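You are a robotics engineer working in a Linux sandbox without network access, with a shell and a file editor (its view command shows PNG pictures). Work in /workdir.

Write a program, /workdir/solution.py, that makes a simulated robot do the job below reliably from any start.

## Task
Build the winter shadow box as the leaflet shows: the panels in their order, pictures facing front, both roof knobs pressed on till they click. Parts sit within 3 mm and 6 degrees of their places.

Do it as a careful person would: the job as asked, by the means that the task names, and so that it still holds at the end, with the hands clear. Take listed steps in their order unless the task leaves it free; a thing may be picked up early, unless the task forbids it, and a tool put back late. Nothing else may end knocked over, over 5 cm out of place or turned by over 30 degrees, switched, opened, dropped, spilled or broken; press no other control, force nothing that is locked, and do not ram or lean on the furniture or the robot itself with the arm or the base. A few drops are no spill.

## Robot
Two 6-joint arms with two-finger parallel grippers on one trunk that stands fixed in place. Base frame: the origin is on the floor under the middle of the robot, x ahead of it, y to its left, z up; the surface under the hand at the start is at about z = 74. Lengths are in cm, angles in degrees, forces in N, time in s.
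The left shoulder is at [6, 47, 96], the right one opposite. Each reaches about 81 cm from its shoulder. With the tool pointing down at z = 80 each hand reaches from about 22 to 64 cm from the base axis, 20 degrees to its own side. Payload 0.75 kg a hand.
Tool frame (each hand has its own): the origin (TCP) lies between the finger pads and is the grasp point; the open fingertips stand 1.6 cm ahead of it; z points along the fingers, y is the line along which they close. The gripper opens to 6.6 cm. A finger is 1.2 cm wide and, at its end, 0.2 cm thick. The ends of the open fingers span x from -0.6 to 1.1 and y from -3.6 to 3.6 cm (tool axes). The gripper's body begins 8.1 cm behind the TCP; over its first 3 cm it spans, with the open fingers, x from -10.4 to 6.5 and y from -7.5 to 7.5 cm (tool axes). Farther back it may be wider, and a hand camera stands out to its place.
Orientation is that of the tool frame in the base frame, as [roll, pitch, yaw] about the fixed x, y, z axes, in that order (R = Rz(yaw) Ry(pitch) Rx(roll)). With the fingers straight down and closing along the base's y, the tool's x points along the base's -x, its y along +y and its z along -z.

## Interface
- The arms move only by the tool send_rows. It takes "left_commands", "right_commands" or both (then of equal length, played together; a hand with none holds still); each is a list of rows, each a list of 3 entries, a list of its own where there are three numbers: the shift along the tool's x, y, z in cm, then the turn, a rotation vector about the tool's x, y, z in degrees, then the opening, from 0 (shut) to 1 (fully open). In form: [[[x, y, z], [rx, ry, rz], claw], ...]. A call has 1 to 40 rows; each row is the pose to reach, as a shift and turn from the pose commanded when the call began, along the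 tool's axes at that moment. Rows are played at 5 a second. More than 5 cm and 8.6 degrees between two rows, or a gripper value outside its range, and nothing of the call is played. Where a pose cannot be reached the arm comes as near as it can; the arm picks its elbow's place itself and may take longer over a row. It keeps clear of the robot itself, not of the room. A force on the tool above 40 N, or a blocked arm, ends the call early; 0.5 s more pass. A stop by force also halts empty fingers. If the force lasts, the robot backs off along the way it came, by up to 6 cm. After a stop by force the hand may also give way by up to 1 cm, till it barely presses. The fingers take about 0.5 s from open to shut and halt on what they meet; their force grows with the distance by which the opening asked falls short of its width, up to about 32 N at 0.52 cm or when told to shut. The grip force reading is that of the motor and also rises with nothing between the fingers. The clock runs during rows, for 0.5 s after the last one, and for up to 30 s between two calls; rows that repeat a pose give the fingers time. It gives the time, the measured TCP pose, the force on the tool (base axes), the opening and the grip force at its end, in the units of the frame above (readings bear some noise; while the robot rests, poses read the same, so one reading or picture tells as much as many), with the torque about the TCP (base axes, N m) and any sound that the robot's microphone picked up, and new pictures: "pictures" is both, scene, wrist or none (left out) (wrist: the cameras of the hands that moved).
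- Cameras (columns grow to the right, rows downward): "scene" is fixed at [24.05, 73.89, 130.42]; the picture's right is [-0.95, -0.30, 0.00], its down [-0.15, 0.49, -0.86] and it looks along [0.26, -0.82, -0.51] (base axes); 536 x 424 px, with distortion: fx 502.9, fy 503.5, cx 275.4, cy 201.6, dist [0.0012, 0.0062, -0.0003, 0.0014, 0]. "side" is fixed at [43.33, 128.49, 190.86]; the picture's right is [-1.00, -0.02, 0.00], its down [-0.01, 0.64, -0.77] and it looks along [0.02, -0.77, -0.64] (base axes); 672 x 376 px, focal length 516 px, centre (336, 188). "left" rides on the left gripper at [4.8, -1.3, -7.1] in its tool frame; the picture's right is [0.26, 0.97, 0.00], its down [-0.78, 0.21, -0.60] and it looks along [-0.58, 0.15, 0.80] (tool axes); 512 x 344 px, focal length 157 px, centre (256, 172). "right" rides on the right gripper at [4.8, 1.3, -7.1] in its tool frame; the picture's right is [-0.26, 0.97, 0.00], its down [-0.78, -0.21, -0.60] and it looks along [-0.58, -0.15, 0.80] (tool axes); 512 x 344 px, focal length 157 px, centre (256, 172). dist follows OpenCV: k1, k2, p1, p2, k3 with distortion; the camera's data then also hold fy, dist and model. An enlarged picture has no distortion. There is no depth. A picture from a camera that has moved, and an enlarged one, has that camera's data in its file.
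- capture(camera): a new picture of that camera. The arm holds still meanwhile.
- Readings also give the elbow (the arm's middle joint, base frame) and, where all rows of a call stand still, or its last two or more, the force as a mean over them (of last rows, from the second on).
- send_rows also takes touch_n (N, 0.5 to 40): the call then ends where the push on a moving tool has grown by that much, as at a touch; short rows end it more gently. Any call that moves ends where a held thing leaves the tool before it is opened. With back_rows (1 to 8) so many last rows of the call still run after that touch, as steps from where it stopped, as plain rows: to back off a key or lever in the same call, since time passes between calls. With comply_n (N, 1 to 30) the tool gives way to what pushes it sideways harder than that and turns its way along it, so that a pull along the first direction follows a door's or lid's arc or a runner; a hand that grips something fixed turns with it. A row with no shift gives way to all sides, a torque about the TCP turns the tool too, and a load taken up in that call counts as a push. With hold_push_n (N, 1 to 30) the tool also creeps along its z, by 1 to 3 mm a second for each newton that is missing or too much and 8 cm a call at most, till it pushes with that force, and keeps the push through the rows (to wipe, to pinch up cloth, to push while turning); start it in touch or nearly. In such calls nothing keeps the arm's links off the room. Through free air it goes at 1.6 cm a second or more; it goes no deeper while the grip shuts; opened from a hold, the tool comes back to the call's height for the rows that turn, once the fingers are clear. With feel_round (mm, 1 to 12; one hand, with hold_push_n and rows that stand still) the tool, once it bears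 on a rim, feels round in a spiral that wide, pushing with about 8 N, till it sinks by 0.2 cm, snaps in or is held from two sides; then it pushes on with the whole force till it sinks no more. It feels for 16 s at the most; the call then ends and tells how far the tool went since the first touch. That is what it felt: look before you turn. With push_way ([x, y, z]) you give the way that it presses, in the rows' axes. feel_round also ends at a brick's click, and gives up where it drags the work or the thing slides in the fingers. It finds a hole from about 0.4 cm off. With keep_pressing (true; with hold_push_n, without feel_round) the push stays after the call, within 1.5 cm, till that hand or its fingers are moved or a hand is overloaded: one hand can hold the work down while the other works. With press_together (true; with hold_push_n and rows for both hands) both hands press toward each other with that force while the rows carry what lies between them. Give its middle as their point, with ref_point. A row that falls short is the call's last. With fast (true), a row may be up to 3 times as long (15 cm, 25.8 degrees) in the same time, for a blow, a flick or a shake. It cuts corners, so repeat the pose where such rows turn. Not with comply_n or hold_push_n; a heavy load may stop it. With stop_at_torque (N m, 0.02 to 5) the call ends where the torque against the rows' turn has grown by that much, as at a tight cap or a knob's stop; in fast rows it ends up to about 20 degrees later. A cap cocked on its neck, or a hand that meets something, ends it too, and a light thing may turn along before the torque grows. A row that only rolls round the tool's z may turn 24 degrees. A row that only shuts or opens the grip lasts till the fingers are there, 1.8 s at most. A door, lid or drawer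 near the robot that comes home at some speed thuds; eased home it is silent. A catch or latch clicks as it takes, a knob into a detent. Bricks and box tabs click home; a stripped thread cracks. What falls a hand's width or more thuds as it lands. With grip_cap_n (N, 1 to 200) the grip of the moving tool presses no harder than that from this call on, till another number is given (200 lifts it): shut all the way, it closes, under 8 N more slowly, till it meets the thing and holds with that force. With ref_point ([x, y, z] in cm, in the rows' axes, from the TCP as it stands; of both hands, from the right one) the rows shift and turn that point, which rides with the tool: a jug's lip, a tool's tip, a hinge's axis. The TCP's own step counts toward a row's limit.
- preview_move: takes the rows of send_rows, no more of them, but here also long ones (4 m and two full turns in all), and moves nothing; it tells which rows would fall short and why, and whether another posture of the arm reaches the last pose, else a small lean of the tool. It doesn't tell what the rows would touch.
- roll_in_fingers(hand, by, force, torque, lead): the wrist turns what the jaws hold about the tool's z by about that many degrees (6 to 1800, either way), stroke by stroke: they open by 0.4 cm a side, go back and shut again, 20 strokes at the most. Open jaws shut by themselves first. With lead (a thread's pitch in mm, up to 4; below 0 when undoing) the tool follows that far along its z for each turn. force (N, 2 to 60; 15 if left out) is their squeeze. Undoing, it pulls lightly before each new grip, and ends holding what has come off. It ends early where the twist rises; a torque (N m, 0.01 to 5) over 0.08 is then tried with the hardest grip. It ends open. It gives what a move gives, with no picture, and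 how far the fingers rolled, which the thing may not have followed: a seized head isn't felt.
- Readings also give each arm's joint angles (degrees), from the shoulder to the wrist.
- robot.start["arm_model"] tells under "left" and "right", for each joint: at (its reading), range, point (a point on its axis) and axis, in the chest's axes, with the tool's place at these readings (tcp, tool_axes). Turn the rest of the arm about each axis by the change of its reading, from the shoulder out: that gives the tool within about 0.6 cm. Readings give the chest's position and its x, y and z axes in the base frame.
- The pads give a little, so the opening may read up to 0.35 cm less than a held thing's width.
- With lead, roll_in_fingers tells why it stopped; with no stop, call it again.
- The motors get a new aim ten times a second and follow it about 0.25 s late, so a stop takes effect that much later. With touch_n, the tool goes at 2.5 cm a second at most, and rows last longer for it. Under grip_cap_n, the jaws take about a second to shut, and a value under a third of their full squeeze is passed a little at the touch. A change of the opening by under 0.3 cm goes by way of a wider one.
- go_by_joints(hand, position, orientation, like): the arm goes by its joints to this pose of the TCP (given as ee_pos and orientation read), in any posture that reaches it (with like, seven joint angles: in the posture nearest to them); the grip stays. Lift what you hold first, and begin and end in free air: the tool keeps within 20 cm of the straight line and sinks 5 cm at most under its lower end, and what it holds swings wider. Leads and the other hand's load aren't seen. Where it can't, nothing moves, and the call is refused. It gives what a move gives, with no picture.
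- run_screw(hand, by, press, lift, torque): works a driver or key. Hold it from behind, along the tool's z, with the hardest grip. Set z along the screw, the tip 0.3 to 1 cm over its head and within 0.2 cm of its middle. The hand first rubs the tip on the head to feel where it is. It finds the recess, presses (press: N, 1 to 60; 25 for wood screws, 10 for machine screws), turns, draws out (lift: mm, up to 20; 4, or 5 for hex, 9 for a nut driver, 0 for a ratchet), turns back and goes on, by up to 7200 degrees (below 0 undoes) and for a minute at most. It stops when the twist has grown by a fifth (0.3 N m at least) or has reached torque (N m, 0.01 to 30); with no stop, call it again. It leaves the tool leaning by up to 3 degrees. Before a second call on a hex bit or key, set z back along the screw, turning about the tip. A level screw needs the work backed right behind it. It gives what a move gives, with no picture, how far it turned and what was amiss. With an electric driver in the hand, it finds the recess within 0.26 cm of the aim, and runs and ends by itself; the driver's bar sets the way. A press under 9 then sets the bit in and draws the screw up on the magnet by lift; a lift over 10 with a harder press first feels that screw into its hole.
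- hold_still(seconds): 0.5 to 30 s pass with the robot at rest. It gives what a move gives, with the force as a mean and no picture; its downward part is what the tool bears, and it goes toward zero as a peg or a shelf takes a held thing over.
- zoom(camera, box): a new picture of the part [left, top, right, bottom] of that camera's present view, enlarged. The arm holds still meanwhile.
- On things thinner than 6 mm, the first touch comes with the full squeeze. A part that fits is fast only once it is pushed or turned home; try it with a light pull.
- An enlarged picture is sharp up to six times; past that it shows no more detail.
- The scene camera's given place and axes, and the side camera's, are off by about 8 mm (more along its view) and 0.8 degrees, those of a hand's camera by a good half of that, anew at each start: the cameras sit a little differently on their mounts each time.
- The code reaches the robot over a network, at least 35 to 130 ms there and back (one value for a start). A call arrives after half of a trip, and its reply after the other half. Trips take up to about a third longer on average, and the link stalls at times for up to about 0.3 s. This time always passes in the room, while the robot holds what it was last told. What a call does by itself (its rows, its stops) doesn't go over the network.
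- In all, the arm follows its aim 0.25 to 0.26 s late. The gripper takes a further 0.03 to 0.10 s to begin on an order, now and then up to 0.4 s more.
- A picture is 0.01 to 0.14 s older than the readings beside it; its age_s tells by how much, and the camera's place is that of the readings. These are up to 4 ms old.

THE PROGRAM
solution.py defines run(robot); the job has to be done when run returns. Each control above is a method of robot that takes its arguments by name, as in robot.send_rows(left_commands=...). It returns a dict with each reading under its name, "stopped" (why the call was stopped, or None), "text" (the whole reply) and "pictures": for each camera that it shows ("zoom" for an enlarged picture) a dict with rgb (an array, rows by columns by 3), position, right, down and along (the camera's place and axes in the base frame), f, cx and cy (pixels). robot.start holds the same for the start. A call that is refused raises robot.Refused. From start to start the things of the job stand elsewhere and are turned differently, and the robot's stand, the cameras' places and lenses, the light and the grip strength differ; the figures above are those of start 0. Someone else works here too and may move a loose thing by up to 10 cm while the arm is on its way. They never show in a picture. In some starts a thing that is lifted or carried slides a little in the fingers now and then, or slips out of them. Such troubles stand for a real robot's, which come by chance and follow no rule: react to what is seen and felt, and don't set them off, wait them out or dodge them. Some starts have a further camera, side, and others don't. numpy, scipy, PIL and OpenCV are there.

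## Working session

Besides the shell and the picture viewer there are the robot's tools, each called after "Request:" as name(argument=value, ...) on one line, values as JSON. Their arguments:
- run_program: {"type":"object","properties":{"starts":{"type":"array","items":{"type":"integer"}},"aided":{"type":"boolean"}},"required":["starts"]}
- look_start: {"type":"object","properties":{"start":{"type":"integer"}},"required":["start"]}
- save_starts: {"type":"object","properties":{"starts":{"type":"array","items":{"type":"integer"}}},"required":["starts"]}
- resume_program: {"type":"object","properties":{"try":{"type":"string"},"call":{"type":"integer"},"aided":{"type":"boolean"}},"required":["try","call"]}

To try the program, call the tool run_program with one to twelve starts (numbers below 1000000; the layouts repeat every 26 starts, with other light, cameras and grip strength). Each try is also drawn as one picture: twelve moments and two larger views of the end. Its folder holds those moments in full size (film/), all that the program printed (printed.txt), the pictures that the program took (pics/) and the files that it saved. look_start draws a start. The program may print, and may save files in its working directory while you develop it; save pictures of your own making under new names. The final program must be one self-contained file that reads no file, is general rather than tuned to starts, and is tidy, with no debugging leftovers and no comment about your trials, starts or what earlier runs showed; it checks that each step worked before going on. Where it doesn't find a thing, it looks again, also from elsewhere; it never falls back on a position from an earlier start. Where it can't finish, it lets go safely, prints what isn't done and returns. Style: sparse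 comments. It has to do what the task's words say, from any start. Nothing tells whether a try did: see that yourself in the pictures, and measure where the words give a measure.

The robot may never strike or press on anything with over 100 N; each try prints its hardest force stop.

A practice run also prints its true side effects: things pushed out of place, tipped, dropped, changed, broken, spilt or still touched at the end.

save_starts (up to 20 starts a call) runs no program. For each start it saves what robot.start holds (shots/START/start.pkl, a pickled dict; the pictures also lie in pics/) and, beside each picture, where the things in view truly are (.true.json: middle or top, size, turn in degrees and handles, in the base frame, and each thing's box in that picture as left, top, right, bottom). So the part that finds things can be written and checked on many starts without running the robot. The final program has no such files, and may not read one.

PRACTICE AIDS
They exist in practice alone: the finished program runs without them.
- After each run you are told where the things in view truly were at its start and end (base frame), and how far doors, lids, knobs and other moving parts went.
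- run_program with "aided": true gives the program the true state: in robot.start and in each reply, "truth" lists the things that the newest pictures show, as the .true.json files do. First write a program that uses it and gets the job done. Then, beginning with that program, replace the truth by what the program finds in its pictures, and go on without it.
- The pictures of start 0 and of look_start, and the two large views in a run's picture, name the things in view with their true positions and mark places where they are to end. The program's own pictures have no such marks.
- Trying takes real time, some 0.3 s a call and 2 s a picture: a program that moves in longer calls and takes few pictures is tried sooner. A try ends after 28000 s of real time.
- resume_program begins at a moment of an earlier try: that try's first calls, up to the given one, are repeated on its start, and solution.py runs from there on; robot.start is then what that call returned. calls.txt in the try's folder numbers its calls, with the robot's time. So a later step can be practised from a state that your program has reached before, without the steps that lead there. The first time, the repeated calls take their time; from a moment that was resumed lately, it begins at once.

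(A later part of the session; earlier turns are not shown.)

```bash
cd /workdir && cat src/c_see.py
```

```text
# ---------------------------------------------------------------- pictures

def hidden(pts, solids):
    """Which points lie behind one of the solids; both are given in the camera's frame."""
    if not len(solids) or not len(pts):
        return np.zeros(len(pts), bool)
    flat = solids.reshape(-1, 4).astype(np.float32)
    rate = (flat[:, :3] @ pts.T.astype(np.float32)).reshape(-1, 6, len(pts))
    rate[rate == 0] = 1e-9
    t = -flat[:, 3].reshape(-1, 6, 1) / rate
    enter = np.where(rate < 0, t, -np.inf).max(1)
    leave = np.where(rate > 0, t, np.inf).min(1)
    return ((enter < leave) & (enter < 0.998) & (leave > 0)).any(0)


def planes_in(T, solids, grow=0.0):
    n = solids[..., :3] @ T[:3, :3].T
    return np.concatenate([n, (solids[..., 3] - n @ T[:3, 3] - grow)[..., None]], -1)


def outline(shape, T, view, spacing, margin):
    """Points on the edges that face the camera; T is the shape's pose in the camera's frame."""
    e = shape.edges
    to_eye = inv(T)[:3, 3] - (e[:, 0:3] + e[:, 3:6]) / 2
    d1, d2 = (to_eye * e[:, 6:9]).sum(1), (to_eye * e[:, 9:12]).sum(1)
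    rim = (d1 > 0) != (d2 > 0)
    keep = np.flatnonzero(np.where(e[:, 16] == OUTLINE, rim, (d1 > 0) | (d2 > 0)))
    a, b = apply(T, e[keep, 0:3]), apply(T, e[keep, 3:6])
    pieces = np.ceil(np.linalg.norm(b - a, axis=1) / 1.5).astype(int)
    i = np.repeat(np.arange(len(a)), pieces)
    d = (b - a)[i] / pieces[i, None]
    a = a[i] + d * (np.arange(len(i)) - (np.cumsum(pieces) - pieces)[i])[:, None]
    ok = (a[:, 2] > 2) & (a[:, 2] + d[:, 2] > 2)
    a, d, k = a[ok], d[ok], keep[i][ok]
    ua, ub = view.project(a), view.project(a + d)
    ok = view.inside((ua + ub) / 2, margin + 60)
    a, d, k, run = a[ok], d[ok], k[ok], (ub - ua)[ok]
    length = np.linalg.norm(run, axis=1) + 1e-9
    ends = np.cumsum(length * np.where(e[k, 16] == LINE, 0.3, 1))
    s = np.arange(spacing / 2, ends[-1] if len(ends) else 0, spacing)
    i = np.searchsorted(ends, s)
    pts = a[i] + d[i] * (1 - (ends[i] - s) / np.diff(ends, prepend=0)[i])[:, None]
    uv, k = view.project(pts), k[i]
    normal = run[i][:, ::-1] * (1, -1) / length[i, None]
    outward = view.project(pts + 0.01 * e[k, 12:15] @ T[:3, :3].T) - uv
    normal *= np.where((outward * normal).sum(1) < 0, -1, 1)[:, None]
    kind = np.where(rim[k] & (e[k, 16] == STEP), OUTLINE, e[k, 16]).astype(int)
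    found = {"pts": pts, "uv": uv, "normal": normal, "paint": e[k, 15].astype(int), "kind": kind, "edge": k}
    return chosen(found, view.inside(uv, margin))


def chosen(samples, ok):
    return {k: v[ok] for k, v in samples.items()}


class View:
    """One picture, with the camera node that took it."""

    def __init__(self, pic, camera):
        self.camera, self.rgb, self.f = camera, pic["rgb"], pic["f"]
        self.c = np.array([pic["cx"], pic["cy"]]) - 0.5
        if pic.get("dist") is not None:
            K = np.array([[self.f, 0, self.c[0]], [0, self.f, self.c[1]], [0, 0, 1]])
            lens = K.copy()
            lens[1, 1] = pic.get("fy", self.f)
            self.rgb = cv2.undistort(self.rgb, lens, np.array(pic["dist"], float), None, K)
        self.img = self.rgb.astype(np.float32)
        self.size = np.array(self.rgb.shape[1::-1])
        self.levels = {}

    def project(self, pts):
        return self.f * pts[..., :2] / pts[..., 2:] + self.c

    def rays(self, uv):
        uv = (np.asarray(uv, float) - self.c) / self.f
        return np.concatenate([uv, np.ones(uv.shape[:-1] + (1,))], -1)

    def inside(self, uv, margin=0):
        return ((uv > -margin) & (uv < self.size - 1 + margin)).all(-1)

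    def read(self, uv):
        uv = uv.astype(np.float32)
        return cv2.remap(self.img, uv[..., 0], uv[..., 1], cv2.INTER_LINEAR, borderMode=cv2.BORDER_REPLICATE)

    def peaks(self, S, reach):
        """Offsets and strengths of the picture's edges along each sample's normal."""
        s = np.arange(-reach - 4, reach + 5)
        line = S["uv"][:, None] + S["normal"][:, None] * s[None, :, None]
        along = (S["normal"][:, ::-1] * (1, -1))[:, None]
        C = sum(self.read(line + a * along) for a in (-1.5, 0, 1.5)) / 3
        D, grey = ndimage.gaussian_filter1d(C, 0.8, axis=1, order=1), C.mean(2)
        level = ndimage.uniform_filter1d(grey, 5, axis=1)
        ridge = np.maximum(3 * (ndimage.gaussian_filter1d(grey, 0.9, axis=1) - ndimage.gaussian_filter1d(grey, 2, axis=1)), 0)
        kind = S["kind"][:, None]
        g = np.select([kind == GAP, kind == LINE], [np.maximum(-D.mean(2), 0), ridge / 3], np.linalg.norm(D, axis=2) / 1.73)
        a, b, c = g[:, 3:-5], g[:, 4:-4], g[:, 5:-3]
        top = (b >= a) & (b > c)
        offset = s[4:-4] + np.where(top, (a - c) / (2 * (a - 2 * b + c) - 1e-9), 0)
        q = (b / (level[:, 4:-4] + 15)) ** 2
        strength = top * q / (q + np.where(kind == GAP, 0.04, 0.018) ** 2)
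        paint = S["paint"][:, None]
        inner, outer = likeness(C[:, 2:-6], paint), likeness(C[:, 6:-2], paint)
        darker = np.clip(8 * (grey[:, 6:-2] - grey[:, 2:-6]) / (level[:, 4:-4] + 15), -1, 1)
        alike = outer * np.where(PALE[paint], 1 - np.maximum(-darker, 0), 1)
        strength *= np.where((kind == OUTLINE) & (paint != WOOD), inner * (1 - 0.6 * alike), inner)
        return offset, strength

    def maps(self, level):
        """Edge strength by direction, and likeness to each paint, in a picture shrunk by 2**level."""
        if level not in self.levels:
            k = 2 ** level
            small = cv2.resize(self.img, None, fx=1 / k, fy=1 / k, interpolation=cv2.INTER_AREA)
            soft = cv2.GaussianBlur(small, (0, 0), 0.6)
            gx, gy = (cv2.Sobel(soft, cv2.CV_32F, *d, ksize=3) / 8 for d in ((1, 0), (0, 1)))
            light = cv2.blur(soft.mean(2), (3, 3)) + 15
            xx, xy, yy = ((a * b).mean(2) / light ** 2 for a, b in ((gx, gx), (gx, gy), (gy, gy)))
            power, angle = (xx + yy) / (xx + yy + 0.045 ** 2), 0.5 * np.arctan2(2 * xy, xx - yy)
            edges = []
            for a in np.arange(8) * math.pi / 8:
                e = cv2.GaussianBlur(power * np.cos(angle - a) ** 8, (0, 0), 0.9)
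                edges.append(e - 0.8 * cv2.GaussianBlur(e, (0, 0), 5))
            paints = [cv2.GaussianBlur(cv2.dilate(likeness(small, p).astype(np.float32), np.ones((3, 3))), (0, 0), 0.7)
                      for p in range(len(PAINTS))]
            self.levels[level] = [np.pad(np.array(m, np.float32), ((0, 0), (1, 1), (1, 1))) for m in (edges, paints)]
        return self.levels[level]

    def rough_score(self, uv, normal, paint, level):
        """How well each row of sample places (guesses x samples x 2) lies on edges of its paint."""
        edges, paints = self.maps(level)
        h, w = edges.shape[1:]
        at = (uv + 0.5) / 2 ** level + 1
        cell = np.clip(at[..., 1], 0, h - 1).astype(np.int32) * w + np.clip(at[..., 0], 0, w - 1).astype(np.int32)
        way = np.round(np.arctan2(normal[..., 1], normal[..., 0]) * 8 / math.pi).astype(np.int32) % 8
        return (edges.ravel()[way * (h * w) + cell] * paints.ravel()[paint * (h * w) + cell]).sum(-1)


# ---------------------------------------------------------------- where things are

def adjoint(T):
    R, t = T[:3, :3], T[:3, 3]
    return np.block([[R, np.cross(t, R.T).T], [np.zeros((3, 3)), R]])


def spread(cm, deg):
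    return np.r_[np.broadcast_to(cm, 3), np.radians(np.broadcast_to(deg, 3))]


class Node:
    """A pose relative to a parent; its uncertainty is a block of the belief's covariance."""

    def __init__(self, name, cols, shape=None):
        self.name, self.cols, self.shape = name, cols, shape
        self.T, self.parent, self.known = np.eye(4), None, False
        self.basis = np.eye(6)

    def local(self, delta=None):
        return self.T if delta is None else self.T @ step(self.basis @ delta[self.cols])

    def world(self, delta=None):
        return self.parent.world(delta) @ self.local(delta) if self.parent else self.local(delta)

    def chain(self):
        return [self] + (self.parent.chain() if self.parent else [])

    def commit(self, delta):
        self.T = self.local(delta)


class Belief:
    """Poses of hands, cameras and things with one joint covariance, kept up from pictures."""

    def __init__(self):
        self.nodes, self.P = [], np.zeros((0, 0))
        self.rng = np.random.default_rng(0)

    def room_for(self, n):
        self.P = np.pad(self.P, (0, n))
        return np.arange(len(self.P) - n, len(self.P))

    def add(self, name, shape=None):
        self.nodes.append(Node(name, self.room_for(6), shape))
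        return self.nodes[-1]

    def put(self, node, T, sigma, parent=None):
        """Set a node anew; T is relative to the parent."""
        node.T, node.parent, node.known = T, parent, True
        self.P[node.cols], self.P[:, node.cols] = 0, 0
        self.loosen(node, sigma)

    def loosen(self, node, sigma, about=None):
        """Add doubt to a node's pose, in its own axes or in those of a pose relative to it."""
        G = np.diag(sigma) if about is None else adjoint(about) * sigma
        self.P[np.ix_(node.cols, node.cols)] += G @ G.T

    def motion(self, node, other, delta=None, frame=None):
        """How the state moves node relative to other, as a twist in the given frame (other's own)."""
        if frame is None:
            frame = other.world(delta)
        B, back = np.zeros((6, len(self.P))), inv(frame)
        for sign, end in ((1, node), (-1, other)):
            for n in end.chain() if end else []:
                B[:, n.cols] += sign * adjoint(back @ n.world(delta)) @ n.basis
        return B

    def doubt(self, node, other):
        """Standard deviations of node's pose relative to other, in node's axes."""
        B = self.motion(node, other, frame=node.world())
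        return np.sqrt(np.diag(B @ self.P @ B.T))

    def hand_to(self, node, parent):
        """Let node ride with another parent from now on."""
        W = node.world()
        F = np.eye(len(self.P))
        F[node.cols] = self.motion(node, parent, frame=W)
        self.P = F @ self.P @ F.T
        node.T, node.parent = inv(parent.world()) @ W if parent else W, parent

    def commit(self, delta):
        for n in self.nodes:
            n.commit(delta)

    def tell(self, H, miss, sigma):
        """A linear measurement: H @ delta = miss, within sigma."""
        K = self.P @ H.T @ np.linalg.inv(H @ self.P @ H.T + np.diag(np.square(sigma)))
        self.P = self.P - K @ H @ self.P
        self.commit(K @ miss)

    def samples(self, view, things, delta, spacing=5, margin=-5, lines=True):
        back = inv(view.camera.world(delta))
        poses = {n: back @ n.world(delta) for n in self.nodes if n.shape and n.known}
        blocks = []
        for n, T in poses.items():
            c = apply(T, n.shape.corners)
            uv = view.project(np.concatenate([c[..., :2], np.maximum(c[..., 2:], 0.01)], -1))
            seen = (c[..., 2].max(1) > 1) & (uv.max(1) > -margin - 5).all(1) & (uv.min(1) < view.size + margin + 5).all(1)
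            planes = planes_in(T, n.shape.solids[seen])
            blocks.append((n, planes[planes[..., 3].max(1, initial=0) > (1.2 if n is view.camera.parent else 0)]))
        parts = []
        for i, n in enumerate(things):
            S = outline(n.shape, poses[n], view, spacing, margin)
            if not lines:
                S = chosen(S, S["kind"] != LINE)
            solids = [p - (0, 0, 0, -0.04 if m is n else m.shape.blur) for m, p in blocks if m is not n or not n.shape.convex]
            S["thing"] = np.full(len(S["uv"]), i)
            parts.append(chosen(S, ~hidden(S["pts"], np.concatenate(solids) if solids else [])))
        return {k: np.concatenate([p[k] for p in parts]) for k in parts[0]}

    def flow(self, view, things, delta, S, root):
        """Each sample's motion in the picture (samples x 2 x state), for the whitened state."""
        P = S["pts"]
        J = np.zeros((len(P), 2, root.shape[1]))
        g = np.concatenate([np.broadcast_to(np.eye(2), (len(P), 2, 2)), -P[:, :2, None] / P[:, 2:, None]], 2) * (view.f / P[:, 2:, None])
        g = np.concatenate([g, np.cross(P[:, None], g)], 2)
        for i, n in enumerate(things):
            J[S["thing"] == i] = g[S["thing"] == i] @ (self.motion(n, view.camera, delta) @ root)
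        return J

    def guesses(self, view, things, root):
        """A few states under which the things lie roughly on the picture's edges."""
        zero = np.zeros(root.shape[1])
        S = self.samples(view, things, None, 3, 30, lines=False)
        if len(S["uv"]) < 10:
            return [zero]
        S = chosen(S, np.unique(np.linspace(0, len(S["uv"]) - 1, 350).astype(int)))
        J = self.flow(view, things, None, S, root).reshape(-1, len(zero))
        _, size, axes = np.linalg.svd(J / math.sqrt(len(S["uv"])), full_matrices=False)
        if size[0] < 1.5:
            return [zero]
        k = min(9, max(1, (size > 0.5).sum()))
        size, axes = size[:k], axes[:k]
        J, uv = (J @ axes.T).T.astype(np.float32), S["uv"].astype(np.float32)
        top = int(np.clip(math.ceil(math.log2(size[0] / 9)), 0, 3))
        z = self.rng.normal(size=(4000 if size[0] > 5 else 1000, k)) * 1.25
        z[0] = 0
        for level in [top] + list(range(top, -1, -1)) + [0]:
            z = z.astype(np.float32)
            score = view.rough_score(uv + (z @ J).reshape(len(z), -1, 2), S["normal"], S["paint"], level)
            score = score / len(uv) - 0.0008 * (z * z).sum(1)
            order, best = np.argsort(-score)[:400], []
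            while len(order) and len(best) < 16:
                best.append(z[order[0]])
                order = order[np.linalg.norm((z[order] - best[-1]) * size, axis=1) > 2 * 2 ** level + 1]
            best = np.array(best)
            jitter = self.rng.normal(size=(len(best), 120, k)) * np.minimum(1.3 * 2 ** level / size, 0.8)
            jitter *= np.linspace(0, 1.3, 120)[:, None]
            z = (best[:, None] + jitter).reshape(-1, k)
        return [zero] + list(best[:5] @ axes)

    def refine(self, view, things, root, z, rounds):
        for sigma, lines in rounds:
            S = self.samples(view, things, root @ z, lines=lines)
            if len(S["uv"]) < 8:
                return None
            J = np.einsum("na,nak->nk", S["normal"], self.flow(view, things, root @ z, S, root))
            offset, strength = view.peaks(S, int(2 * sigma + 2.5))
            noise = 0.5 ** 2 + (0.02 * view.f / S["pts"][:, 2]) ** 2
            start, rows = z, np.arange(len(J))
            for _ in range(3):
                miss = offset - (J @ (z - start))[:, None]
                fit = strength * np.exp(-0.5 * (miss / sigma) ** 2)
                pick = fit.argmax(1)
                fit, miss = fit[rows, pick], miss[rows, pick]
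                total = np.bincount(S["thing"], fit, len(things))
                w = fit / noise * np.minimum(0.4, 80 / (total + 1))[S["thing"]]
                H = np.eye(len(z)) + J.T @ (J * w[:, None])
                z = z + np.linalg.solve(H, J.T @ (w * miss) - z)
        solid = S["kind"] != LINE
        count, found = (np.bincount(S["thing"], w * solid, len(things)) for w in (1.0, fit))
        return {"z": z, "H": H, "root": root, "count": count, "share": found / np.maximum(count, 1), "S": S, "fit": fit,
                "merit": (fit - 0.3)[solid].sum() + (fit - 0.15)[~solid].sum() - z @ z}

    def fit(self, view, things):
        """The state that best lays the things' edges on those of a picture."""
        value, vector = np.linalg.eigh(self.P)
        root = vector[:, value > 1e-11] * np.sqrt(value[value > 1e-11])
        moving = np.concatenate([self.motion(n, view.camera) @ root for n in things])
        _, size, axes = np.linalg.svd(moving, full_matrices=False)
        root = root @ axes[size > 1e-7].T
        rounds = ((3.5, False), (2, False), (1.5, True), (1.2, True))
        fits = [f for f in (self.refine(view, things, root, z, rounds) for z in self.guesses(view, things, root)) if f]
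        best = max(fits, key=lambda f: f["merit"], default=None)
        return best and self.refine(view, things, root, best["z"], ((1.5, True), (1.2, True)))

    def match(self, view, things, need=0.4):
        """Take in what a picture shows of the things; tells which were seen and which are not where believed."""
        missed = []
        while things:
            self.last = best = self.fit(view, things)
            if not best:
                break
            shown = best["count"] >= 10
            wrong = shown & (best["share"] < need)
            if wrong.any():
                worst = np.where(wrong, best["share"], 1).argmin()
                missed.append(things[worst])
                things = things[:worst] + things[worst + 1:]
                continue
            root = best["root"]
            self.P = self.P - root @ (np.eye(root.shape[1]) - np.linalg.inv(best["H"])) @ root.T
            self.commit(root @ best["z"])
            return {n: share for n, share, ok in zip(things, best["share"], shown) if ok}, missed
        return {}, missed
```

```bash
cd /workdir && cat src/d_arm.py src/e_bench.py src/e_find.py
```

```text
# ---------------------------------------------------------------- the arms

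UPPER, FORE, HAND = 30.58, 30.0, 19.97
LIMITS = np.radians([[-170, -150, 14, -120, 8, -172], [170, -9.2, 158, 120, 124, 172]])
FLANGE = np.array([-Z, Y, X]).T


def turned(i, a):
    c, s = math.cos(a), math.sin(a)
    return np.array(([[1, 0, 0], [0, c, -s], [0, s, c]], [[c, 0, s], [0, 1, 0], [-s, 0, c]], [[c, -s, 0], [s, c, 0], [0, 0, 1]])[i])


def links(shoulder, q):
    """The tool's pose, and a point on each joint's axis and that axis."""
    R, p, points, axes = np.eye(3), shoulder, [], []
    for i, a, length in zip((2, 1, 1, 0, 1, 0), q, (0, UPPER, FORE, 0, HAND, 0)):
        points.append(p)
        axes.append(R[:, i])
        R = R @ turned(i, a)
        p = p + length * R[:, 0]
    return pose(p, R @ FLANGE), np.array(points), np.array(axes)


def joints_for(shoulder, T, near):
    """The joint angles for a tool pose, nearest to the given ones; None if out of reach."""
    w = T[:3, 3] - HAND * T[:3, 2] - shoulder
    d = np.linalg.norm(w)
    if not 10 < d < UPPER + FORE:
        return None
    bend = math.acos((d * d - UPPER ** 2 - FORE ** 2) / (2 * UPPER * FORE))
    lift = math.asin(w[2] / d) + math.asin(FORE * math.sin(bend) / d)
    az = math.atan2(w[1], w[0])
    M = (turned(2, az) @ turned(1, bend - lift)).T @ T[:3, :3] @ FLANGE.T
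    pitch, options = math.acos(np.clip(M[0, 0], -1, 1)), []
    for s in (1, -1):
        q = np.array([az, -lift, bend, math.atan2(s * M[1, 0], -s * M[2, 0]), s * pitch, math.atan2(s * M[0, 1], s * M[0, 2])])
        options.append(near + (q - near + math.pi) % (2 * math.pi) - math.pi)
    return min(options, key=lambda q: np.abs(q - near).sum())


def jacobian(shoulder, q):
    """The tool's twist, in its own axes, for a turn of each joint."""
    T, points, axes = links(shoulder, q)
    return np.vstack([(np.cross(axes, T[:3, 3] - points) @ T[:3, :3]).T, (axes @ T[:3, :3]).T])


def tool_reading(reply, name):
    return pose(reply[name + "_ee_pos"], Rotation.from_euler("xyz", reply[name + "_orientation"], degrees=True).as_matrix())


def camera_pose(pic):
    u, _, v = np.linalg.svd(np.c_[pic["right"], pic["down"], pic["along"]])
    return pose(pic["position"], u @ v)


class Trouble(Exception):
    """A step did not work."""


class Arm(Node):
    """An arm. As a node it is the true tool pose: the joints' readings with unknown offsets, and some slack."""

    SLACK = spread(0.12, 0.2)

    def __init__(self, robot, name, belief):
        super().__init__(name, belief.room_for(12))
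        belief.nodes.append(self)
        start, self.side = robot.start, SIDE[name]
        self.robot, self.belief, self.known, self.held, self.both = robot, belief, True, None, [self]
        self.shoulder = start["chest position"] + np.array(start["arm_model"][name]["point"][1])
        self.offset, self.slack, self.q = np.zeros(6), np.zeros(6), None
        belief.loosen(self, np.r_[np.radians([1, 1.3, 1.3, 1.8, 1.5, 1.5]), self.SLACK])
        self.read(start)
        self.aim, self.grip = tool_reading(start, name), 1.0
        # A joint rests behind its command: by lag[0] when driven down, by lag[1] when driven up.
        self.lag, self.way = np.radians([[-0.2, -1.7, -0.6, -0.3, -0.5, -0.3], [0.2, -0.1, 0.1, 0.3, 0.1, 0.3]]), np.zeros(6)
        self.lead = np.zeros(6)
        self.lens = start["pictures"][name]
        self.camera = belief.add(name + " camera")
        self.mount = inv(self.aim) @ camera_pose(self.lens)
        belief.put(self.camera, self.mount, spread((0.3, 0.3, 0.8), 0.45), self)

    def refresh(self):
        self.T = links(self.shoulder, self.q + self.offset)[0] @ step(self.slack)
        self.basis = np.hstack([jacobian(self.shoulder, self.q + self.offset), np.eye(6)])

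    def commit(self, delta):
        T = self.local(delta)
        self.offset = self.offset + delta[self.cols[:6]]
        self.slack = twist(inv(links(self.shoulder, self.q + self.offset)[0]) @ T)
        self.refresh()

    def read(self, reply):
        a, s = reply[self.name + "_joint angles"], self.side
        self.reply, self.gap = reply, reply[self.name + "_finger_gap"]
        self.force = np.array(reply.get(self.name + "_mean force", reply[self.name + "_force"]))
        self.shape = gripper_shape(round(max(self.gap, 0), 2), s)
        self.follow(tool_reading(reply, self.name), np.radians([-s * a[0], a[1] - 78.7, a[3] - 11.3, -s * a[4], a[5], -s * a[6]]))

    def follow(self, T, q):
        """Take in a reading of the tool's pose, with joint angles near it."""
        miss, weight = twist(inv(links(self.shoulder, q)[0]) @ T), 1 / spread(0.005, 0.03)
        J = jacobian(self.shoulder, q) * weight[:, None]
        q = q + np.linalg.solve(J.T @ J + np.eye(6) / math.radians(0.1) ** 2, J.T @ (miss * weight))
        moved = 0 if self.q is None else np.abs(q - self.q).sum()
        if moved > 0.002:
            keep, cols = math.exp(-moved), self.cols[6:]
            self.slack = self.slack * keep
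            self.belief.P[cols] *= keep
            self.belief.P[:, cols] *= keep
            self.belief.P[cols, cols] += (1 - keep ** 2) * self.SLACK ** 2 + spread(0.008, 0.03) ** 2
        self.q = q
        self.refresh()

    def pose_at(self, q):
        return links(self.shoulder, q + self.offset)[0] @ step(self.slack)

    def joints(self, T, near=None, spare=0.0):
        """The readings at which the tool truly has this pose, or None; spare keeps that many degrees off the limits."""
        near = np.array([-0.7 * self.side, -1, 1, 0, 1, 0]) if near is None else near
        q = joints_for(self.shoulder, T @ inv(step(self.slack)), near + self.offset)
        if q is None:
            return None
        q, spare = q - self.offset, math.radians(spare)
        return q if (q > LIMITS[0] + spare).all() and (q < LIMITS[1] - spare).all() else None

    def play(self, path, hold=1, learn=True, ease=99, **options):
        """Drive the joints through a list of readings, making up for their lag; tells why it stopped early."""
        aims, q = [self.aim], self.q
        for goal in path:
            self.way, q = np.clip(self.way + (goal - q) / 0.0012, -1, 1), goal
            lead, before = self.lag.mean(0) + self.way * np.diff(self.lag, axis=0)[0] / 2, self.lead
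            aim, last, self.lead = links(self.shoulder, q + lead)[0], aims[-1], lead
            n = int(max(*np.divide(apart(last, aim), (4.6, 8)), np.degrees(np.abs(lead - before)).max() / ease)) + 1
            aims += [between(last, aim, (i + 1) / n) for i in range(n)]
        aims = aims[1:] + aims[-1:] * hold
        while aims:
            part, aims = aims[:40], aims[40:]
            rows = [twist(inv(self.aim) @ T) for T in part]
            rows = [[v[:3].tolist(), np.degrees(v[3:]).tolist(), float(self.grip)] for v in rows]
            reply = self.robot.send_rows(**{self.name + "_commands": rows}, **options)
            for arm in self.both:
                arm.read(reply)
            if reply["stopped"]:
                T = tool_reading(reply, self.name)
                self.aim = T if "measured one" in reply["stopped"] else nearest_on([self.aim] + part, T)
                return reply["stopped"]
            self.aim = part[-1]
        aimed = joints_for(self.shoulder, self.aim, self.q)
        if learn and len(path) and aimed is not None:
            surprise = np.clip(self.q - q, -0.03, 0.03) * (0.8, 0.9, 0.8, 0.5, 0.5, 0.4)
            self.lag -= surprise * np.clip(0.8 + 0.2 * np.outer((-1, 1), self.way), 0, 1)
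            self.lag[1] = np.maximum(self.lag[1], self.lag[0] + 0.002)
        return None

    def line(self, goals, pace=1.5):
        """Readings along straight lines through tool poses."""
        path, T, q = [], self.T, self.q
        for goal in goals:
            n = int(max(np.divide(apart(T, goal), (pace, 2.5 * pace)))) + 1
            for i in range(n):
                q = self.joints(between(T, goal, (i + 1) / n), q)
                if q is None:
                    raise Trouble("the %s arm cannot reach" % self.name)
                path.append(q)
            T = goal
        return path

    def glide(self, *goals, pace=1.5, **options):
        return self.play(self.line(goals, pace), **options)

    def swing(self, corners, pace=3.0):
        """Move by the joints through a list of readings, starting and ending gently."""
        qs = np.array([self.q] + list(corners))
        qs = np.concatenate([np.linspace(a, b, 12) for a, b in zip(qs, qs[1:])])
        Ts = [self.pose_at(q) for q in qs]
        steps = [max(np.divide(apart(A, B), (pace, 2.2 * pace))) + 1e-6 for A, B in zip(Ts, Ts[1:])]
        along = np.cumsum([0] + steps)
        n = int(along[-1]) + 3
        speed = np.minimum(np.minimum(np.arange(n) + 1, n - np.arange(n)), 3)
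        at = np.cumsum(speed) / speed.sum() * along[-1]
        return self.play(list(np.array([np.interp(at, along, j) for j in qs.T]).T))

    def press(self, newtons, rows, **options):
        """Push straight down for so many rows."""
        still = [[[0, 0, 0], [0, 0, 0], float(self.grip)]] * rows
        self.read(self.robot.send_rows(**{self.name + "_commands": still}, hold_push_n=newtons, push_way=(-self.T[2, :3]).tolist(), **options))
        note("press", self.reply["text"].split("time:")[0][:300].replace("\n", " "), [l for l in self.reply["text"].split("\n") if l.split(":")[0] not in self.robot.start["text"]])
        self.aim = tool_reading(self.reply, self.name)

    def feel(self):
        if self.held and self.gap < 0.06:
            raise Trouble("the %s has slipped from the fingers" % self.held.name)

    def fingers(self, gap, **options):
        self.grip = min(1.0, gap / 6.6)
        return self.play([], hold=3, **options)


def nearest_on(poses, T):
    """The pose on a polyline that lies nearest to T."""
    fine = [between(A, B, s) for A, B in zip(poses, poses[1:]) for s in np.linspace(0, 1, 12)]
    return min(fine, key=lambda F: np.hypot(*np.divide(apart(F, T), (1, 10))))


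# ---------------------------------------------------------------- the bench

DOWN = np.diag([-1.0, 1, -1])
TIPS = np.array([0.42, 0, 1.6])


def facing(z, x):
    """Tool axes that point along z, with the camera side towards x."""
    z = unit(z)
    y = unit(np.cross(z, x))
    return np.c_[np.cross(y, z), y, z]


def tips_at(p, R):
    return pose(np.asarray(p, float) - R @ TIPS, R)


def corners_of(thing):
    return apply(thing.world(), thing.shape.corners.reshape(-1, 3))


class Bench:
    """The robot, what it knows of the things before it, and its ways to look and to get about."""

    def __init__(self, robot):
        self.robot, self.belief = robot, Belief()
        self.table = self.belief.add("table")
        self.belief.put(self.table, pose((0, 0, 74)), spread((0, 0, 0.3), 0))
        self.left, self.right = self.arms = [Arm(robot, name, self.belief) for name in SIDE]
        self.left.both = self.right.both = self.arms
        add = self.belief.add
        self.board, self.frame, self.roof = add("board", board_shape()), add("frame", frame_shape()), add("roof", roof_shape())
        self.panels = [add(name + " panel", panel_shape(name)) for name in PANELS]
        self.lights = [add("tea light", light_shape()) for _ in RINGS]
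        self.knobs = [add("knob", knob_shape()) for _ in PEGS]
        self.things = [self.board, self.frame, self.roof] + self.panels + self.lights + self.knobs

    def other(self, arm):
        return self.left if arm is self.right else self.right

    def on_mat(self, pts):
        """How far points lie inside the mat's edge."""
        if not self.board.known:
            return np.ones(len(pts))
        return ((38.5, 15) - np.abs(apply(inv(self.board.world()), pts)[:, :2])).min(1)

    def ground(self, pts):
        return self.table.T[2, 3] + MAT_TOP * (self.on_mat(pts) > -0.3)

    def lay(self, thing, x, y, yaw, cm, deg):
        """Believe a thing to lie on the table, the mat or the mat's edge, within cm and deg."""
        T, size = pose((x, y, 0), rot(Z, yaw)), np.ptp(thing.shape.skin[:, 0])
        inside, middle = self.on_mat(apply(T, thing.shape.skin)).max(), self.on_mat(T[None, :3, 3])[0]
        askew = inside > -cm and middle < cm + 0.3
        T[2, 3] = MAT_TOP * (0.6 if askew else middle > 0)
        tilt = min(5, 25 / size) if askew else 0.05
        self.belief.put(thing, T, spread((cm, cm, 0.25 if askew else 0.02), (tilt, tilt, deg)), self.table)

    # ------------------------------------------------------------ room to move

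    def obstacles(self, arm=None, without=()):
        """Points on all that an arm must keep clear of."""
        skip = set(without) | {arm}
        pts = [apply(n.world(), n.shape.skin) for n in self.things if n.known and not skip & set(n.chain())]
        if arm and self.other(arm) not in skip:
            other = self.other(arm)
            joints = links(other.shoulder, other.q)[1]
            ball = 4.5 * np.vstack([np.eye(3), -np.eye(3)])
            pts += [apply(other.T, other.shape.skin[::3]), (np.linspace(joints[2], joints[3], 12)[:, None] + ball).reshape(-1, 3)]
        return np.concatenate(pts + [np.zeros((1, 3))])

    def room(self, shape, T, pts, floor=True):
        """The gap between a shape at a pose and the nearest of the points or the ground, up to 3 cm."""
        corners = apply(T, shape.corners.reshape(-1, 3))
        least = min(3.0, (corners[:, 2] - self.ground(corners)).min() + 0.2) if floor else 3.0
        near = apply(inv(T), pts[((pts > corners.min(0) - 3) & (pts < corners.max(0) + 3)).all(1)])
        return (shape.solids[..., :3] @ near.T + shape.solids[..., 3:]).max(1).min(initial=least)

    def route(self, arm, goal):
        """Readings by which an arm gets to a goal, clear of everything."""
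        pts, hand = self.obstacles(arm), gripper_shape(round(max(arm.gap, 6.6 * arm.grip), 1), arm.side)

        def room(q):
            T = arm.pose_at(q)
            load = self.room(arm.held.shape, T @ arm.held.T, pts) if arm.held else 3
            return min(self.room(hand, T, pts), load)

        ends = [(q, room(q)) for q in (arm.q, goal)]

        def clear(a, b):
            n = int(np.abs(b - a) @ (55, 55, 45, 25, 25, 14) / 1.5) + 2
            for s in self.belief.rng.permutation(np.linspace(0, 1, n)):
                q = a + s * (b - a)
                if room(q) < min([2.2] + [min(0.65 * r, r - 0.1) + 3 * np.abs(q - end).sum() for end, r in ends]):
                    return False
            return True

        if clear(arm.q, goal):
            return [goal]
        for attempt in range(150):
            vias = []
            for end in (arm.q, goal):
                lift = self.belief.rng.uniform(0, 0.3 + 0.004 * attempt)
                via = end + lift * np.array([0, -1, 0.4, 0, 0.4, 0]) + self.belief.rng.normal(size=6) * 0.003 * attempt
                vias.append(np.clip(via, *LIMITS))
            way = [arm.q] + vias + [goal]
            if all(clear(a, b) for a, b in zip(way, way[1:])):
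                return way[1:]
        raise Trouble("no free way for the %s arm" % arm.name)

    def travel(self, arm, T):
        goal = arm.joints(T)
        if goal is None:
            raise Trouble("the %s arm cannot reach" % arm.name)
        for pace in (3, 1.5):
            stopped = arm.swing(self.route(arm, goal), pace)
            arm.feel()
            if not stopped:
                return
        raise Trouble("the %s arm was stopped: %s" % (arm.name, stopped))

    def aside(self, arm):
        """Take an arm out of the other's way."""
        T = tips_at((27, 33 * arm.side, 101), facing((0.2, 0, -1), -X))
        if apart(arm.T, T)[0] > 6:
            self.travel(arm, T)

    def settle(self, arm, goal, within):
        """Work the fingertips close to where they are in the goal pose."""
        for _ in range(5):
            if np.linalg.norm(apply(arm.T, TIPS) - apply(goal, TIPS)) < within:
                return
            arm.glide(goal)

    # ------------------------------------------------------------ looking

    def view(self, arm, pts=None, margin=1.0):
        """A picture from a hand, enlarged to show the points."""
        if pts is None:
            return self.taken(arm, self.robot.capture(camera=arm.name)["pictures"][arm.name])
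        lens, P = arm.lens, apply(inv(arm.camera.world()), np.reshape(pts, (-1, 3)))
        size, depth = np.array(lens["rgb"].shape[1::-1], float), np.maximum(P[:, 2:], 2)
        uv, pad = lens["f"] * P[:, :2] / depth + (lens["cx"], lens["cy"]), lens["f"] * margin / depth
        lo, hi = np.clip((uv - pad).min(0), 0, size), np.clip((uv + pad).max(0), 0, size)
        half = size / 2 * np.clip(((hi - lo) / size).max(), 1 / 6, 0.9)
        mid = np.clip((lo + hi) / 2, half, size - half)
        box = np.round(np.r_[mid - half, mid + half], 1).tolist()
        return self.taken(arm, self.robot.zoom(camera=arm.name, box=box)["pictures"]["zoom"])

    def taken(self, arm, pic):
        """The joints creep at rest, so each picture's own place counts as a reading."""
        arm.follow(camera_pose(pic) @ inv(arm.mount), arm.q)
        return View(pic, arm.camera)

    def study(self, view):
        """Fit all known things to a picture; tells those that were seen."""
        seen, missed = self.belief.match(view, [n for n in self.things if n.known])
        note("  look", view.camera.name, {n.name: round(float(s), 2) for n, s in seen.items()}, "MISSED %s" % [n.name for n in missed] if missed else "")
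        return seen

    def look(self, arm, pts=None, margin=1.0):
        return self.study(self.view(arm, pts, margin))

    def viewpoint(self, at, eye, up=Z):
        """The tool pose that has its camera at eye and sees a point clear of the fingers."""
        return pose(eye, facing(np.subtract(at, eye), up) @ rot(Y, 5)) @ pose((-4.8, 0, 7.1))

    def calibrate(self, arm):
        """Learn from the fingertips where the camera truly sits on the hand."""
        good = 0
        for attempt, gap in enumerate((6.6, 3.5, 5, 3.5, 6.6, 4)):
            if attempt % 2 == 0:
                self.travel(arm, tips_at((30 + attempt, 36 * arm.side, 92), facing((0.1 * attempt, 0.1 * arm.side, -1), arm.side * Y)))
            if abs(arm.gap - gap) > 0.2:
                arm.fingers(gap)
            tips = arm.shape.edges[:, :6].reshape(-1, 3)
            seen, _ = self.belief.match(self.view(arm, apply(arm.T, tips), 0.8), [arm], 0.75)
            good += arm in seen
            note("  fingers", arm.name, seen.values(), arm.camera.T[:3, 3])
            if good == 2:
                return
        raise Trouble("the %s camera does not show its fingers" % arm.name)


class Finder(Bench):

    def sight(self, arm, thing):
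        if thing not in self.look(arm, corners_of(thing), 2.5):
            raise Trouble("the %s is not where it was" % thing.name)
```

```bash
cd /workdir && sed -n 1,250p src/f_job.py
```

```text
# ---------------------------------------------------------------- grips

class Grip:
    """One way to hold a thing: the tool's pose in the thing's axes as the jaws meet it, and once they are snug."""

    def __init__(self, cost, point, heading, tilt, gap, askew=0):
        self.cost, self.gap, self.askew, self.kind = cost, gap, askew, self
        self.snug = tips_at(point, rot(Z, heading + 180) @ rot(Y, tilt) @ DOWN)
        pivot = pose(point - 0.6 * rot(Z, heading)[:, 0])
        self.tool = pivot @ pose(R=rot(Z, askew)) @ inv(pivot) @ self.snug


def panel_grips():
    """By the top bar; a panel beyond that reach is taken by its corner, with the jaws askew."""
    grips = []
    for heading, side in ((0, -1), (180, 1)):
        grips += [Grip(abs(tilt - 35) / 20 + abs(x - 1.5) / 3, (side * x, 0, 9.05), heading, tilt, 3)
                  for tilt in range(20, 71, 5) for x in (0, 1.5, 3, 4.2)]
        grips += [Grip(3 + abs(tilt - 55) / 20 + abs(askew) / 7, (side * 5.1, 0, 8.9), heading, tilt, 3.4, askew)
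                  for tilt in range(45, 71, 5) for askew in range(-48, 49, 4) if askew]
    return grips


def round_grips(height, gap):
    """From any side; at the end of the arm's reach the fingertips may stay a little short of the middle."""
    grips = []
    for tilt, short in [(t, 0) for t in (0, 8, -8, 16, -16, 25, -25, 35, -35, 45, -45, -52, -58)] + [(t, 0.1 * gap) for t in (45, -52, -58)]:
        for heading in range(0, 360, 10):
            point = rot(Z, heading) @ (-short * np.sign(tilt), 0, height + 0.5 * abs(math.sin(math.radians(tilt))))
            grips.append(Grip(abs(tilt) / 10 + 0.5 * (tilt < 0) + 10 * short, point, heading, tilt, gap))
            grips[-1].kind = tilt
    return grips


def roof_grips():
    return [Grip(abs(tilt - 10) / 15 + cost, (0, 0, 0.9 + 0.6 * abs(math.sin(math.radians(tilt)))), heading, tilt, gap)
            for heading, gap, cost in ((0, 4.2, 0), (180, 4.2, 0), (90, 6.6, 2.5), (270, 6.6, 2.5)) for tilt in range(-55, 56, 5)]


def frame_grips():
    return [Grip(abs(tilt - 15) / 30 + abs(y + 2.6) / 2, (x, y, 8), heading, tilt, 4.6)
            for x in (-6.8, 6.8) for y in (-6.2, -4.4, -2.6, -0.8, 1) for heading in (90, 270) for tilt in range(-45, 46, 15)]


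def strain(q):
    """How awkward a posture is; a stretched arm feels its own friction as a large force."""
    bend, roll, pitch = np.degrees(q[2:5])
    spare = np.degrees(np.minimum(q - LIMITS[0], LIMITS[1] - q)).min()
    return (np.maximum([(60 - bend) / 12, (35 - pitch) / 12, (abs(roll) - 60) / 30, (6 - spare) / 1.5], 0) ** 2).sum()


def backed(T, cm):
    """A tool pose drawn back and up."""
    return shifted(T, cm * unit(Z - T[:3, 2]))


def turns(point, count):
    return [pose(point, rot(Z, 360 * i / count)) for i in range(count)]


def box_round(middle, half):
    return np.add(middle, np.multiply(half, [(x, y, z) for x in (-1, 1) for y in (-1, 1) for z in (-1, 1)]))


# ---------------------------------------------------------------- taking and putting

class Hands(Finder):

    def fits(self, arm, T, gap, pts, margin, lift=5):
        """Whether the hand can come down to a pose, and leave it again."""
        shape = gripper_shape(gap, arm.side)
        return (all(arm.joints(P, spare=1) is not None for P in (T, backed(T, lift))) and self.room(shape, T, pts[:0]) > 0.5
                and all(self.room(shape, backed(T, cm), pts, False) > margin for cm in (0, lift / 3, lift)))

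    def choose(self, thing, grips, use):
        """The best arm and grip; use(arm, grip) tells the added cost of working with them, or None."""
        W, options, costs = thing.world(), [], {}
        own = apply(W, thing.shape.skin)
        for arm in self.arms:
            pts = self.obstacles(arm, [self.other(arm), thing])
            for grip in grips:
                q = arm.joints(W @ grip.tool, spare=1)
                if q is not None:
                    options.append((grip.cost + strain(q), arm, grip, pts))
        best, least = None, np.inf
        for cost, arm, grip, pts in sorted(options, key=lambda o: o[0]):
            if cost >= least:
                break
            if (arm, grip.kind) not in costs:
                costs[arm, grip.kind] = use(arm, grip)
            more, T = costs[arm, grip.kind], W @ grip.tool
            if more is not None and cost + more < least and self.fits(arm, T, grip.gap, pts, 0.5) and self.fits(arm, T, grip.gap, own, 0.2):
                best, least = (arm, grip), cost + more
        note("choose", thing.name, best and (best[0].name, round(least, 1), best[1].tool[:3, 3], best[1].tool[:3, 2], best[1].askew, np.degrees(best[0].joints(W @ best[1].tool)).round()))
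        return best

    def landing(self, arm, thing, tool, gap, parent, places):
        """Of the places, the easiest at which to set down a thing held so: (cost, place)."""
        pts, options = self.obstacles(arm, [self.other(arm), thing]), []
        for place in places:
            qs = [arm.joints(parent.world() @ shifted(place, (0, 0, up)) @ tool, spare=5) for up in (0, 5)]
            if all(q is not None for q in qs):
                options.append((max(map(strain, qs)) + 0.3 * abs(qs[0][5]), place))
        for margin, penalty in ((1.0, 0), (0.3, 2)):
            for cost, place in sorted(options, key=lambda o: o[0]):
                T = parent.world() @ place @ tool
                high = pts[pts[:, 2] > apply(T, TIPS)[2]]
                if self.fits(arm, T, gap, high, margin) and self.fits(arm, shifted(T, (0, 0, 3)), gap, high, margin):
                    return cost + penalty, place
        return None, None

    def take(self, thing, arm, grip):
        self.aside(self.other(arm))
        arm.grip = grip.gap / 6.6
        self.travel(arm, backed(thing.world() @ grip.tool, 8 if thing is self.frame else 5.5))
        if thing.parent is self.table:
            self.belief.loosen(thing, spread((0.3, 0.3, 0), (0, 0, 1.5)))
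        self.sight(arm, thing)
        arm.glide(backed(thing.world() @ grip.tool, 2.4), pace=1)
        self.sight(arm, thing)
        goal = thing.world() @ grip.tool
        arm.glide(goal, pace=0.8)
        self.settle(arm, goal, 0.15)
        if np.linalg.norm(apply(arm.T, TIPS) - apply(goal, TIPS)) > 0.6:
            raise Trouble("the fingers do not get round the %s" % thing.name)
        held = inv(grip.snug) @ grip.tool @ inv(arm.T) @ thing.world()
        note("take", thing.name, "off", twist(grip.snug @ held) * np.r_[1, 1, 1, 57, 57, 57])
        held[1, 3] = inv(grip.snug)[1, 3]
        arm.fingers(0, grip_cap_n=getattr(grip, "cap", 12) if grip.askew else 200)
        note("gap", arm.gap, arm.force, arm.reply[arm.name + "_gripper_force"])
        if arm.gap < 0.06:
            raise Trouble("the fingers have missed the %s" % thing.name)
        self.belief.put(thing, held, spread(0.15, 1.5), arm)
        arm.held = thing

    def fetch(self, thing, grips, use, lift=3.0):
        """Have a thing in a hand, clear of where it stood; gives the arm, or None if no grip will do."""
        for arm in self.arms:
            if arm.held is thing:
                return arm
        choice = self.choose(thing, grips, use)
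        if not choice:
            return None
        arm, grip = choice
        self.take(thing, arm, grip)
        note("lift", arm.glide(shifted(arm.T, (0, 0, lift)), pace=0.5), arm.force, arm.gap)
        if grip.askew:
            arm.fingers(0, grip_cap_n=200)
            note("snug", arm.gap)
        arm.feel()
        return arm

    def let_go(self, arm, gap):
        arm.fingers(gap)
        arm.held = None
        arm.glide(backed(arm.T, 2), backed(arm.T, 6), pace=1, learn=False)

    def set_down(self, arm, place):
        """Put what an arm holds on the table."""
        thing, goal = arm.held, self.table.T @ place @ inv(arm.held.T)
        self.travel(arm, shifted(goal, (0, 0, 4)))
        self.slide(arm)
        self.sight(arm, thing)
        goal = self.table.T @ place @ inv(thing.T)
        arm.glide(shifted(goal, (0, 0, 1)), pace=1)
        arm.glide(shifted(goal, (0, 0, -0.25)), pace=0.4, learn=False)
        self.lay(thing, *thing.world()[:2, 3], yaw_of(thing.world()), 0.5, 3)
        self.let_go(arm, min(6.6, arm.gap + 2))
        self.sight(arm, thing)

    def park(self, thing, grips, keep_off):
        """Move a small thing to a free spot within easy reach."""
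        def spot(arm):
            pts = np.concatenate([self.obstacles(None, [thing]), keep_off])[:, :2]
            spots = [np.array([x, y * arm.side]) for x in (32, 28, 35) for y in (24, 28, 32, 20, 36, 40)]
            return turns((*max(spots, key=lambda p: min(9, np.linalg.norm(pts - p, axis=1).min())), 0), 24)

        arm = self.fetch(thing, grips, lambda arm, grip: self.landing(arm, thing, grip.snug, grip.gap, self.table, spot(arm))[0])
        place = arm and self.landing(arm, thing, inv(thing.T), round(arm.gap + 2, 1), self.table, spot(arm))[1]
        if place is None:
            raise Trouble("the %s cannot be reached" % thing.name)
        self.set_down(arm, place)

    # ------------------------------------------------------------ working at the frame

    def watch(self, arm, at, angles):
        """Bring the other hand's camera to where it sees a point of the frame."""
        watcher, at = self.other(arm), apply(self.frame.world(), at)
        pts, shape = self.obstacles(watcher), gripper_shape(6.6, watcher.side)
        for (turn, rise), far in ((a, f) for a in angles for f in (25, 29, 34)):
            way = rot(Z, -watcher.side * turn) @ rot(X, watcher.side * rise) @ (watcher.side * Y)
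            T = self.viewpoint(at, at + far * way)
            q = watcher.joints(T, spare=3)
            if q is not None and q[2] > 0.7 and self.room(shape, T, pts) > 2.6:
                watcher.grip = 1.0
                note("watch", turn, rise, far)
                if apart(watcher.T, T)[0] > 2:
                    self.travel(watcher, T)
                return
        raise Trouble("no place to watch from")

    def slide(self, arm):
        """Allow that a held thing has slid in the fingers."""
        self.belief.loosen(arm.held, spread((0.35, 0.02, 0.35), (0.3, 3, 0.3)), inv(arm.held.T) @ pose(TIPS))

    def check(self, arm, thing, pts):
        """Look at a thing at the frame with the other hand's camera and with the arm's own."""
        seen = [thing in self.look(a, apply(self.frame.world(), pts)) for a in (self.other(arm), arm)]
        if not any(seen):
            raise Trouble("the %s is not to be seen" % thing.name)

    def miss(self, thing, place, keys):
        return apply(inv(self.frame.world()) @ thing.world(), keys) - apply(place, keys)

    def bring(self, arm, *places, **options):
        stopped = arm.glide(*(self.frame.world() @ place @ inv(arm.held.T) for place in places), **options)
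        arm.feel()
        return stopped

    def align(self, arm, place, keys, within, pts):
        """Hold a thing at a place in the frame's axes, so that its key points are that close."""
        for look in range(4):
            self.slide(arm)
            self.check(arm, arm.held, pts)
            before = self.miss(arm.held, place, keys)
            for move in range(7):
                if (np.abs(self.miss(arm.held, place, keys)) < within).all():
                    break
                self.bring(arm, place)
            note("align", look, move, before.ravel(), '->', self.miss(arm.held, place, keys).ravel())
            if np.abs(before).max() < 0.5 and look:
                return


# ---------------------------------------------------------------- the job

class Job(Hands):

    def work_place(self):
        edge = apply(self.board.world(), (0, -15, 0))[0]
        return min(31.0, edge - 10.5), 0.0, -90.0

    def frame_way(self):
        """Poses along which the frame can be carried to the work place."""
        x, y, yaw = start = (*self.frame.T[:2, 3], yaw_of(self.frame.T))
        gx, gy, goal = self.work_place()
        pts, turn, ways = self.obstacles(None, [self.frame] + self.lights), wrap(goal - yaw), []
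        for vias in ([], [(gx, gy, yaw)], [(gx, y, yaw)], [(gx, y, yaw), (gx, gy, yaw)]):
```

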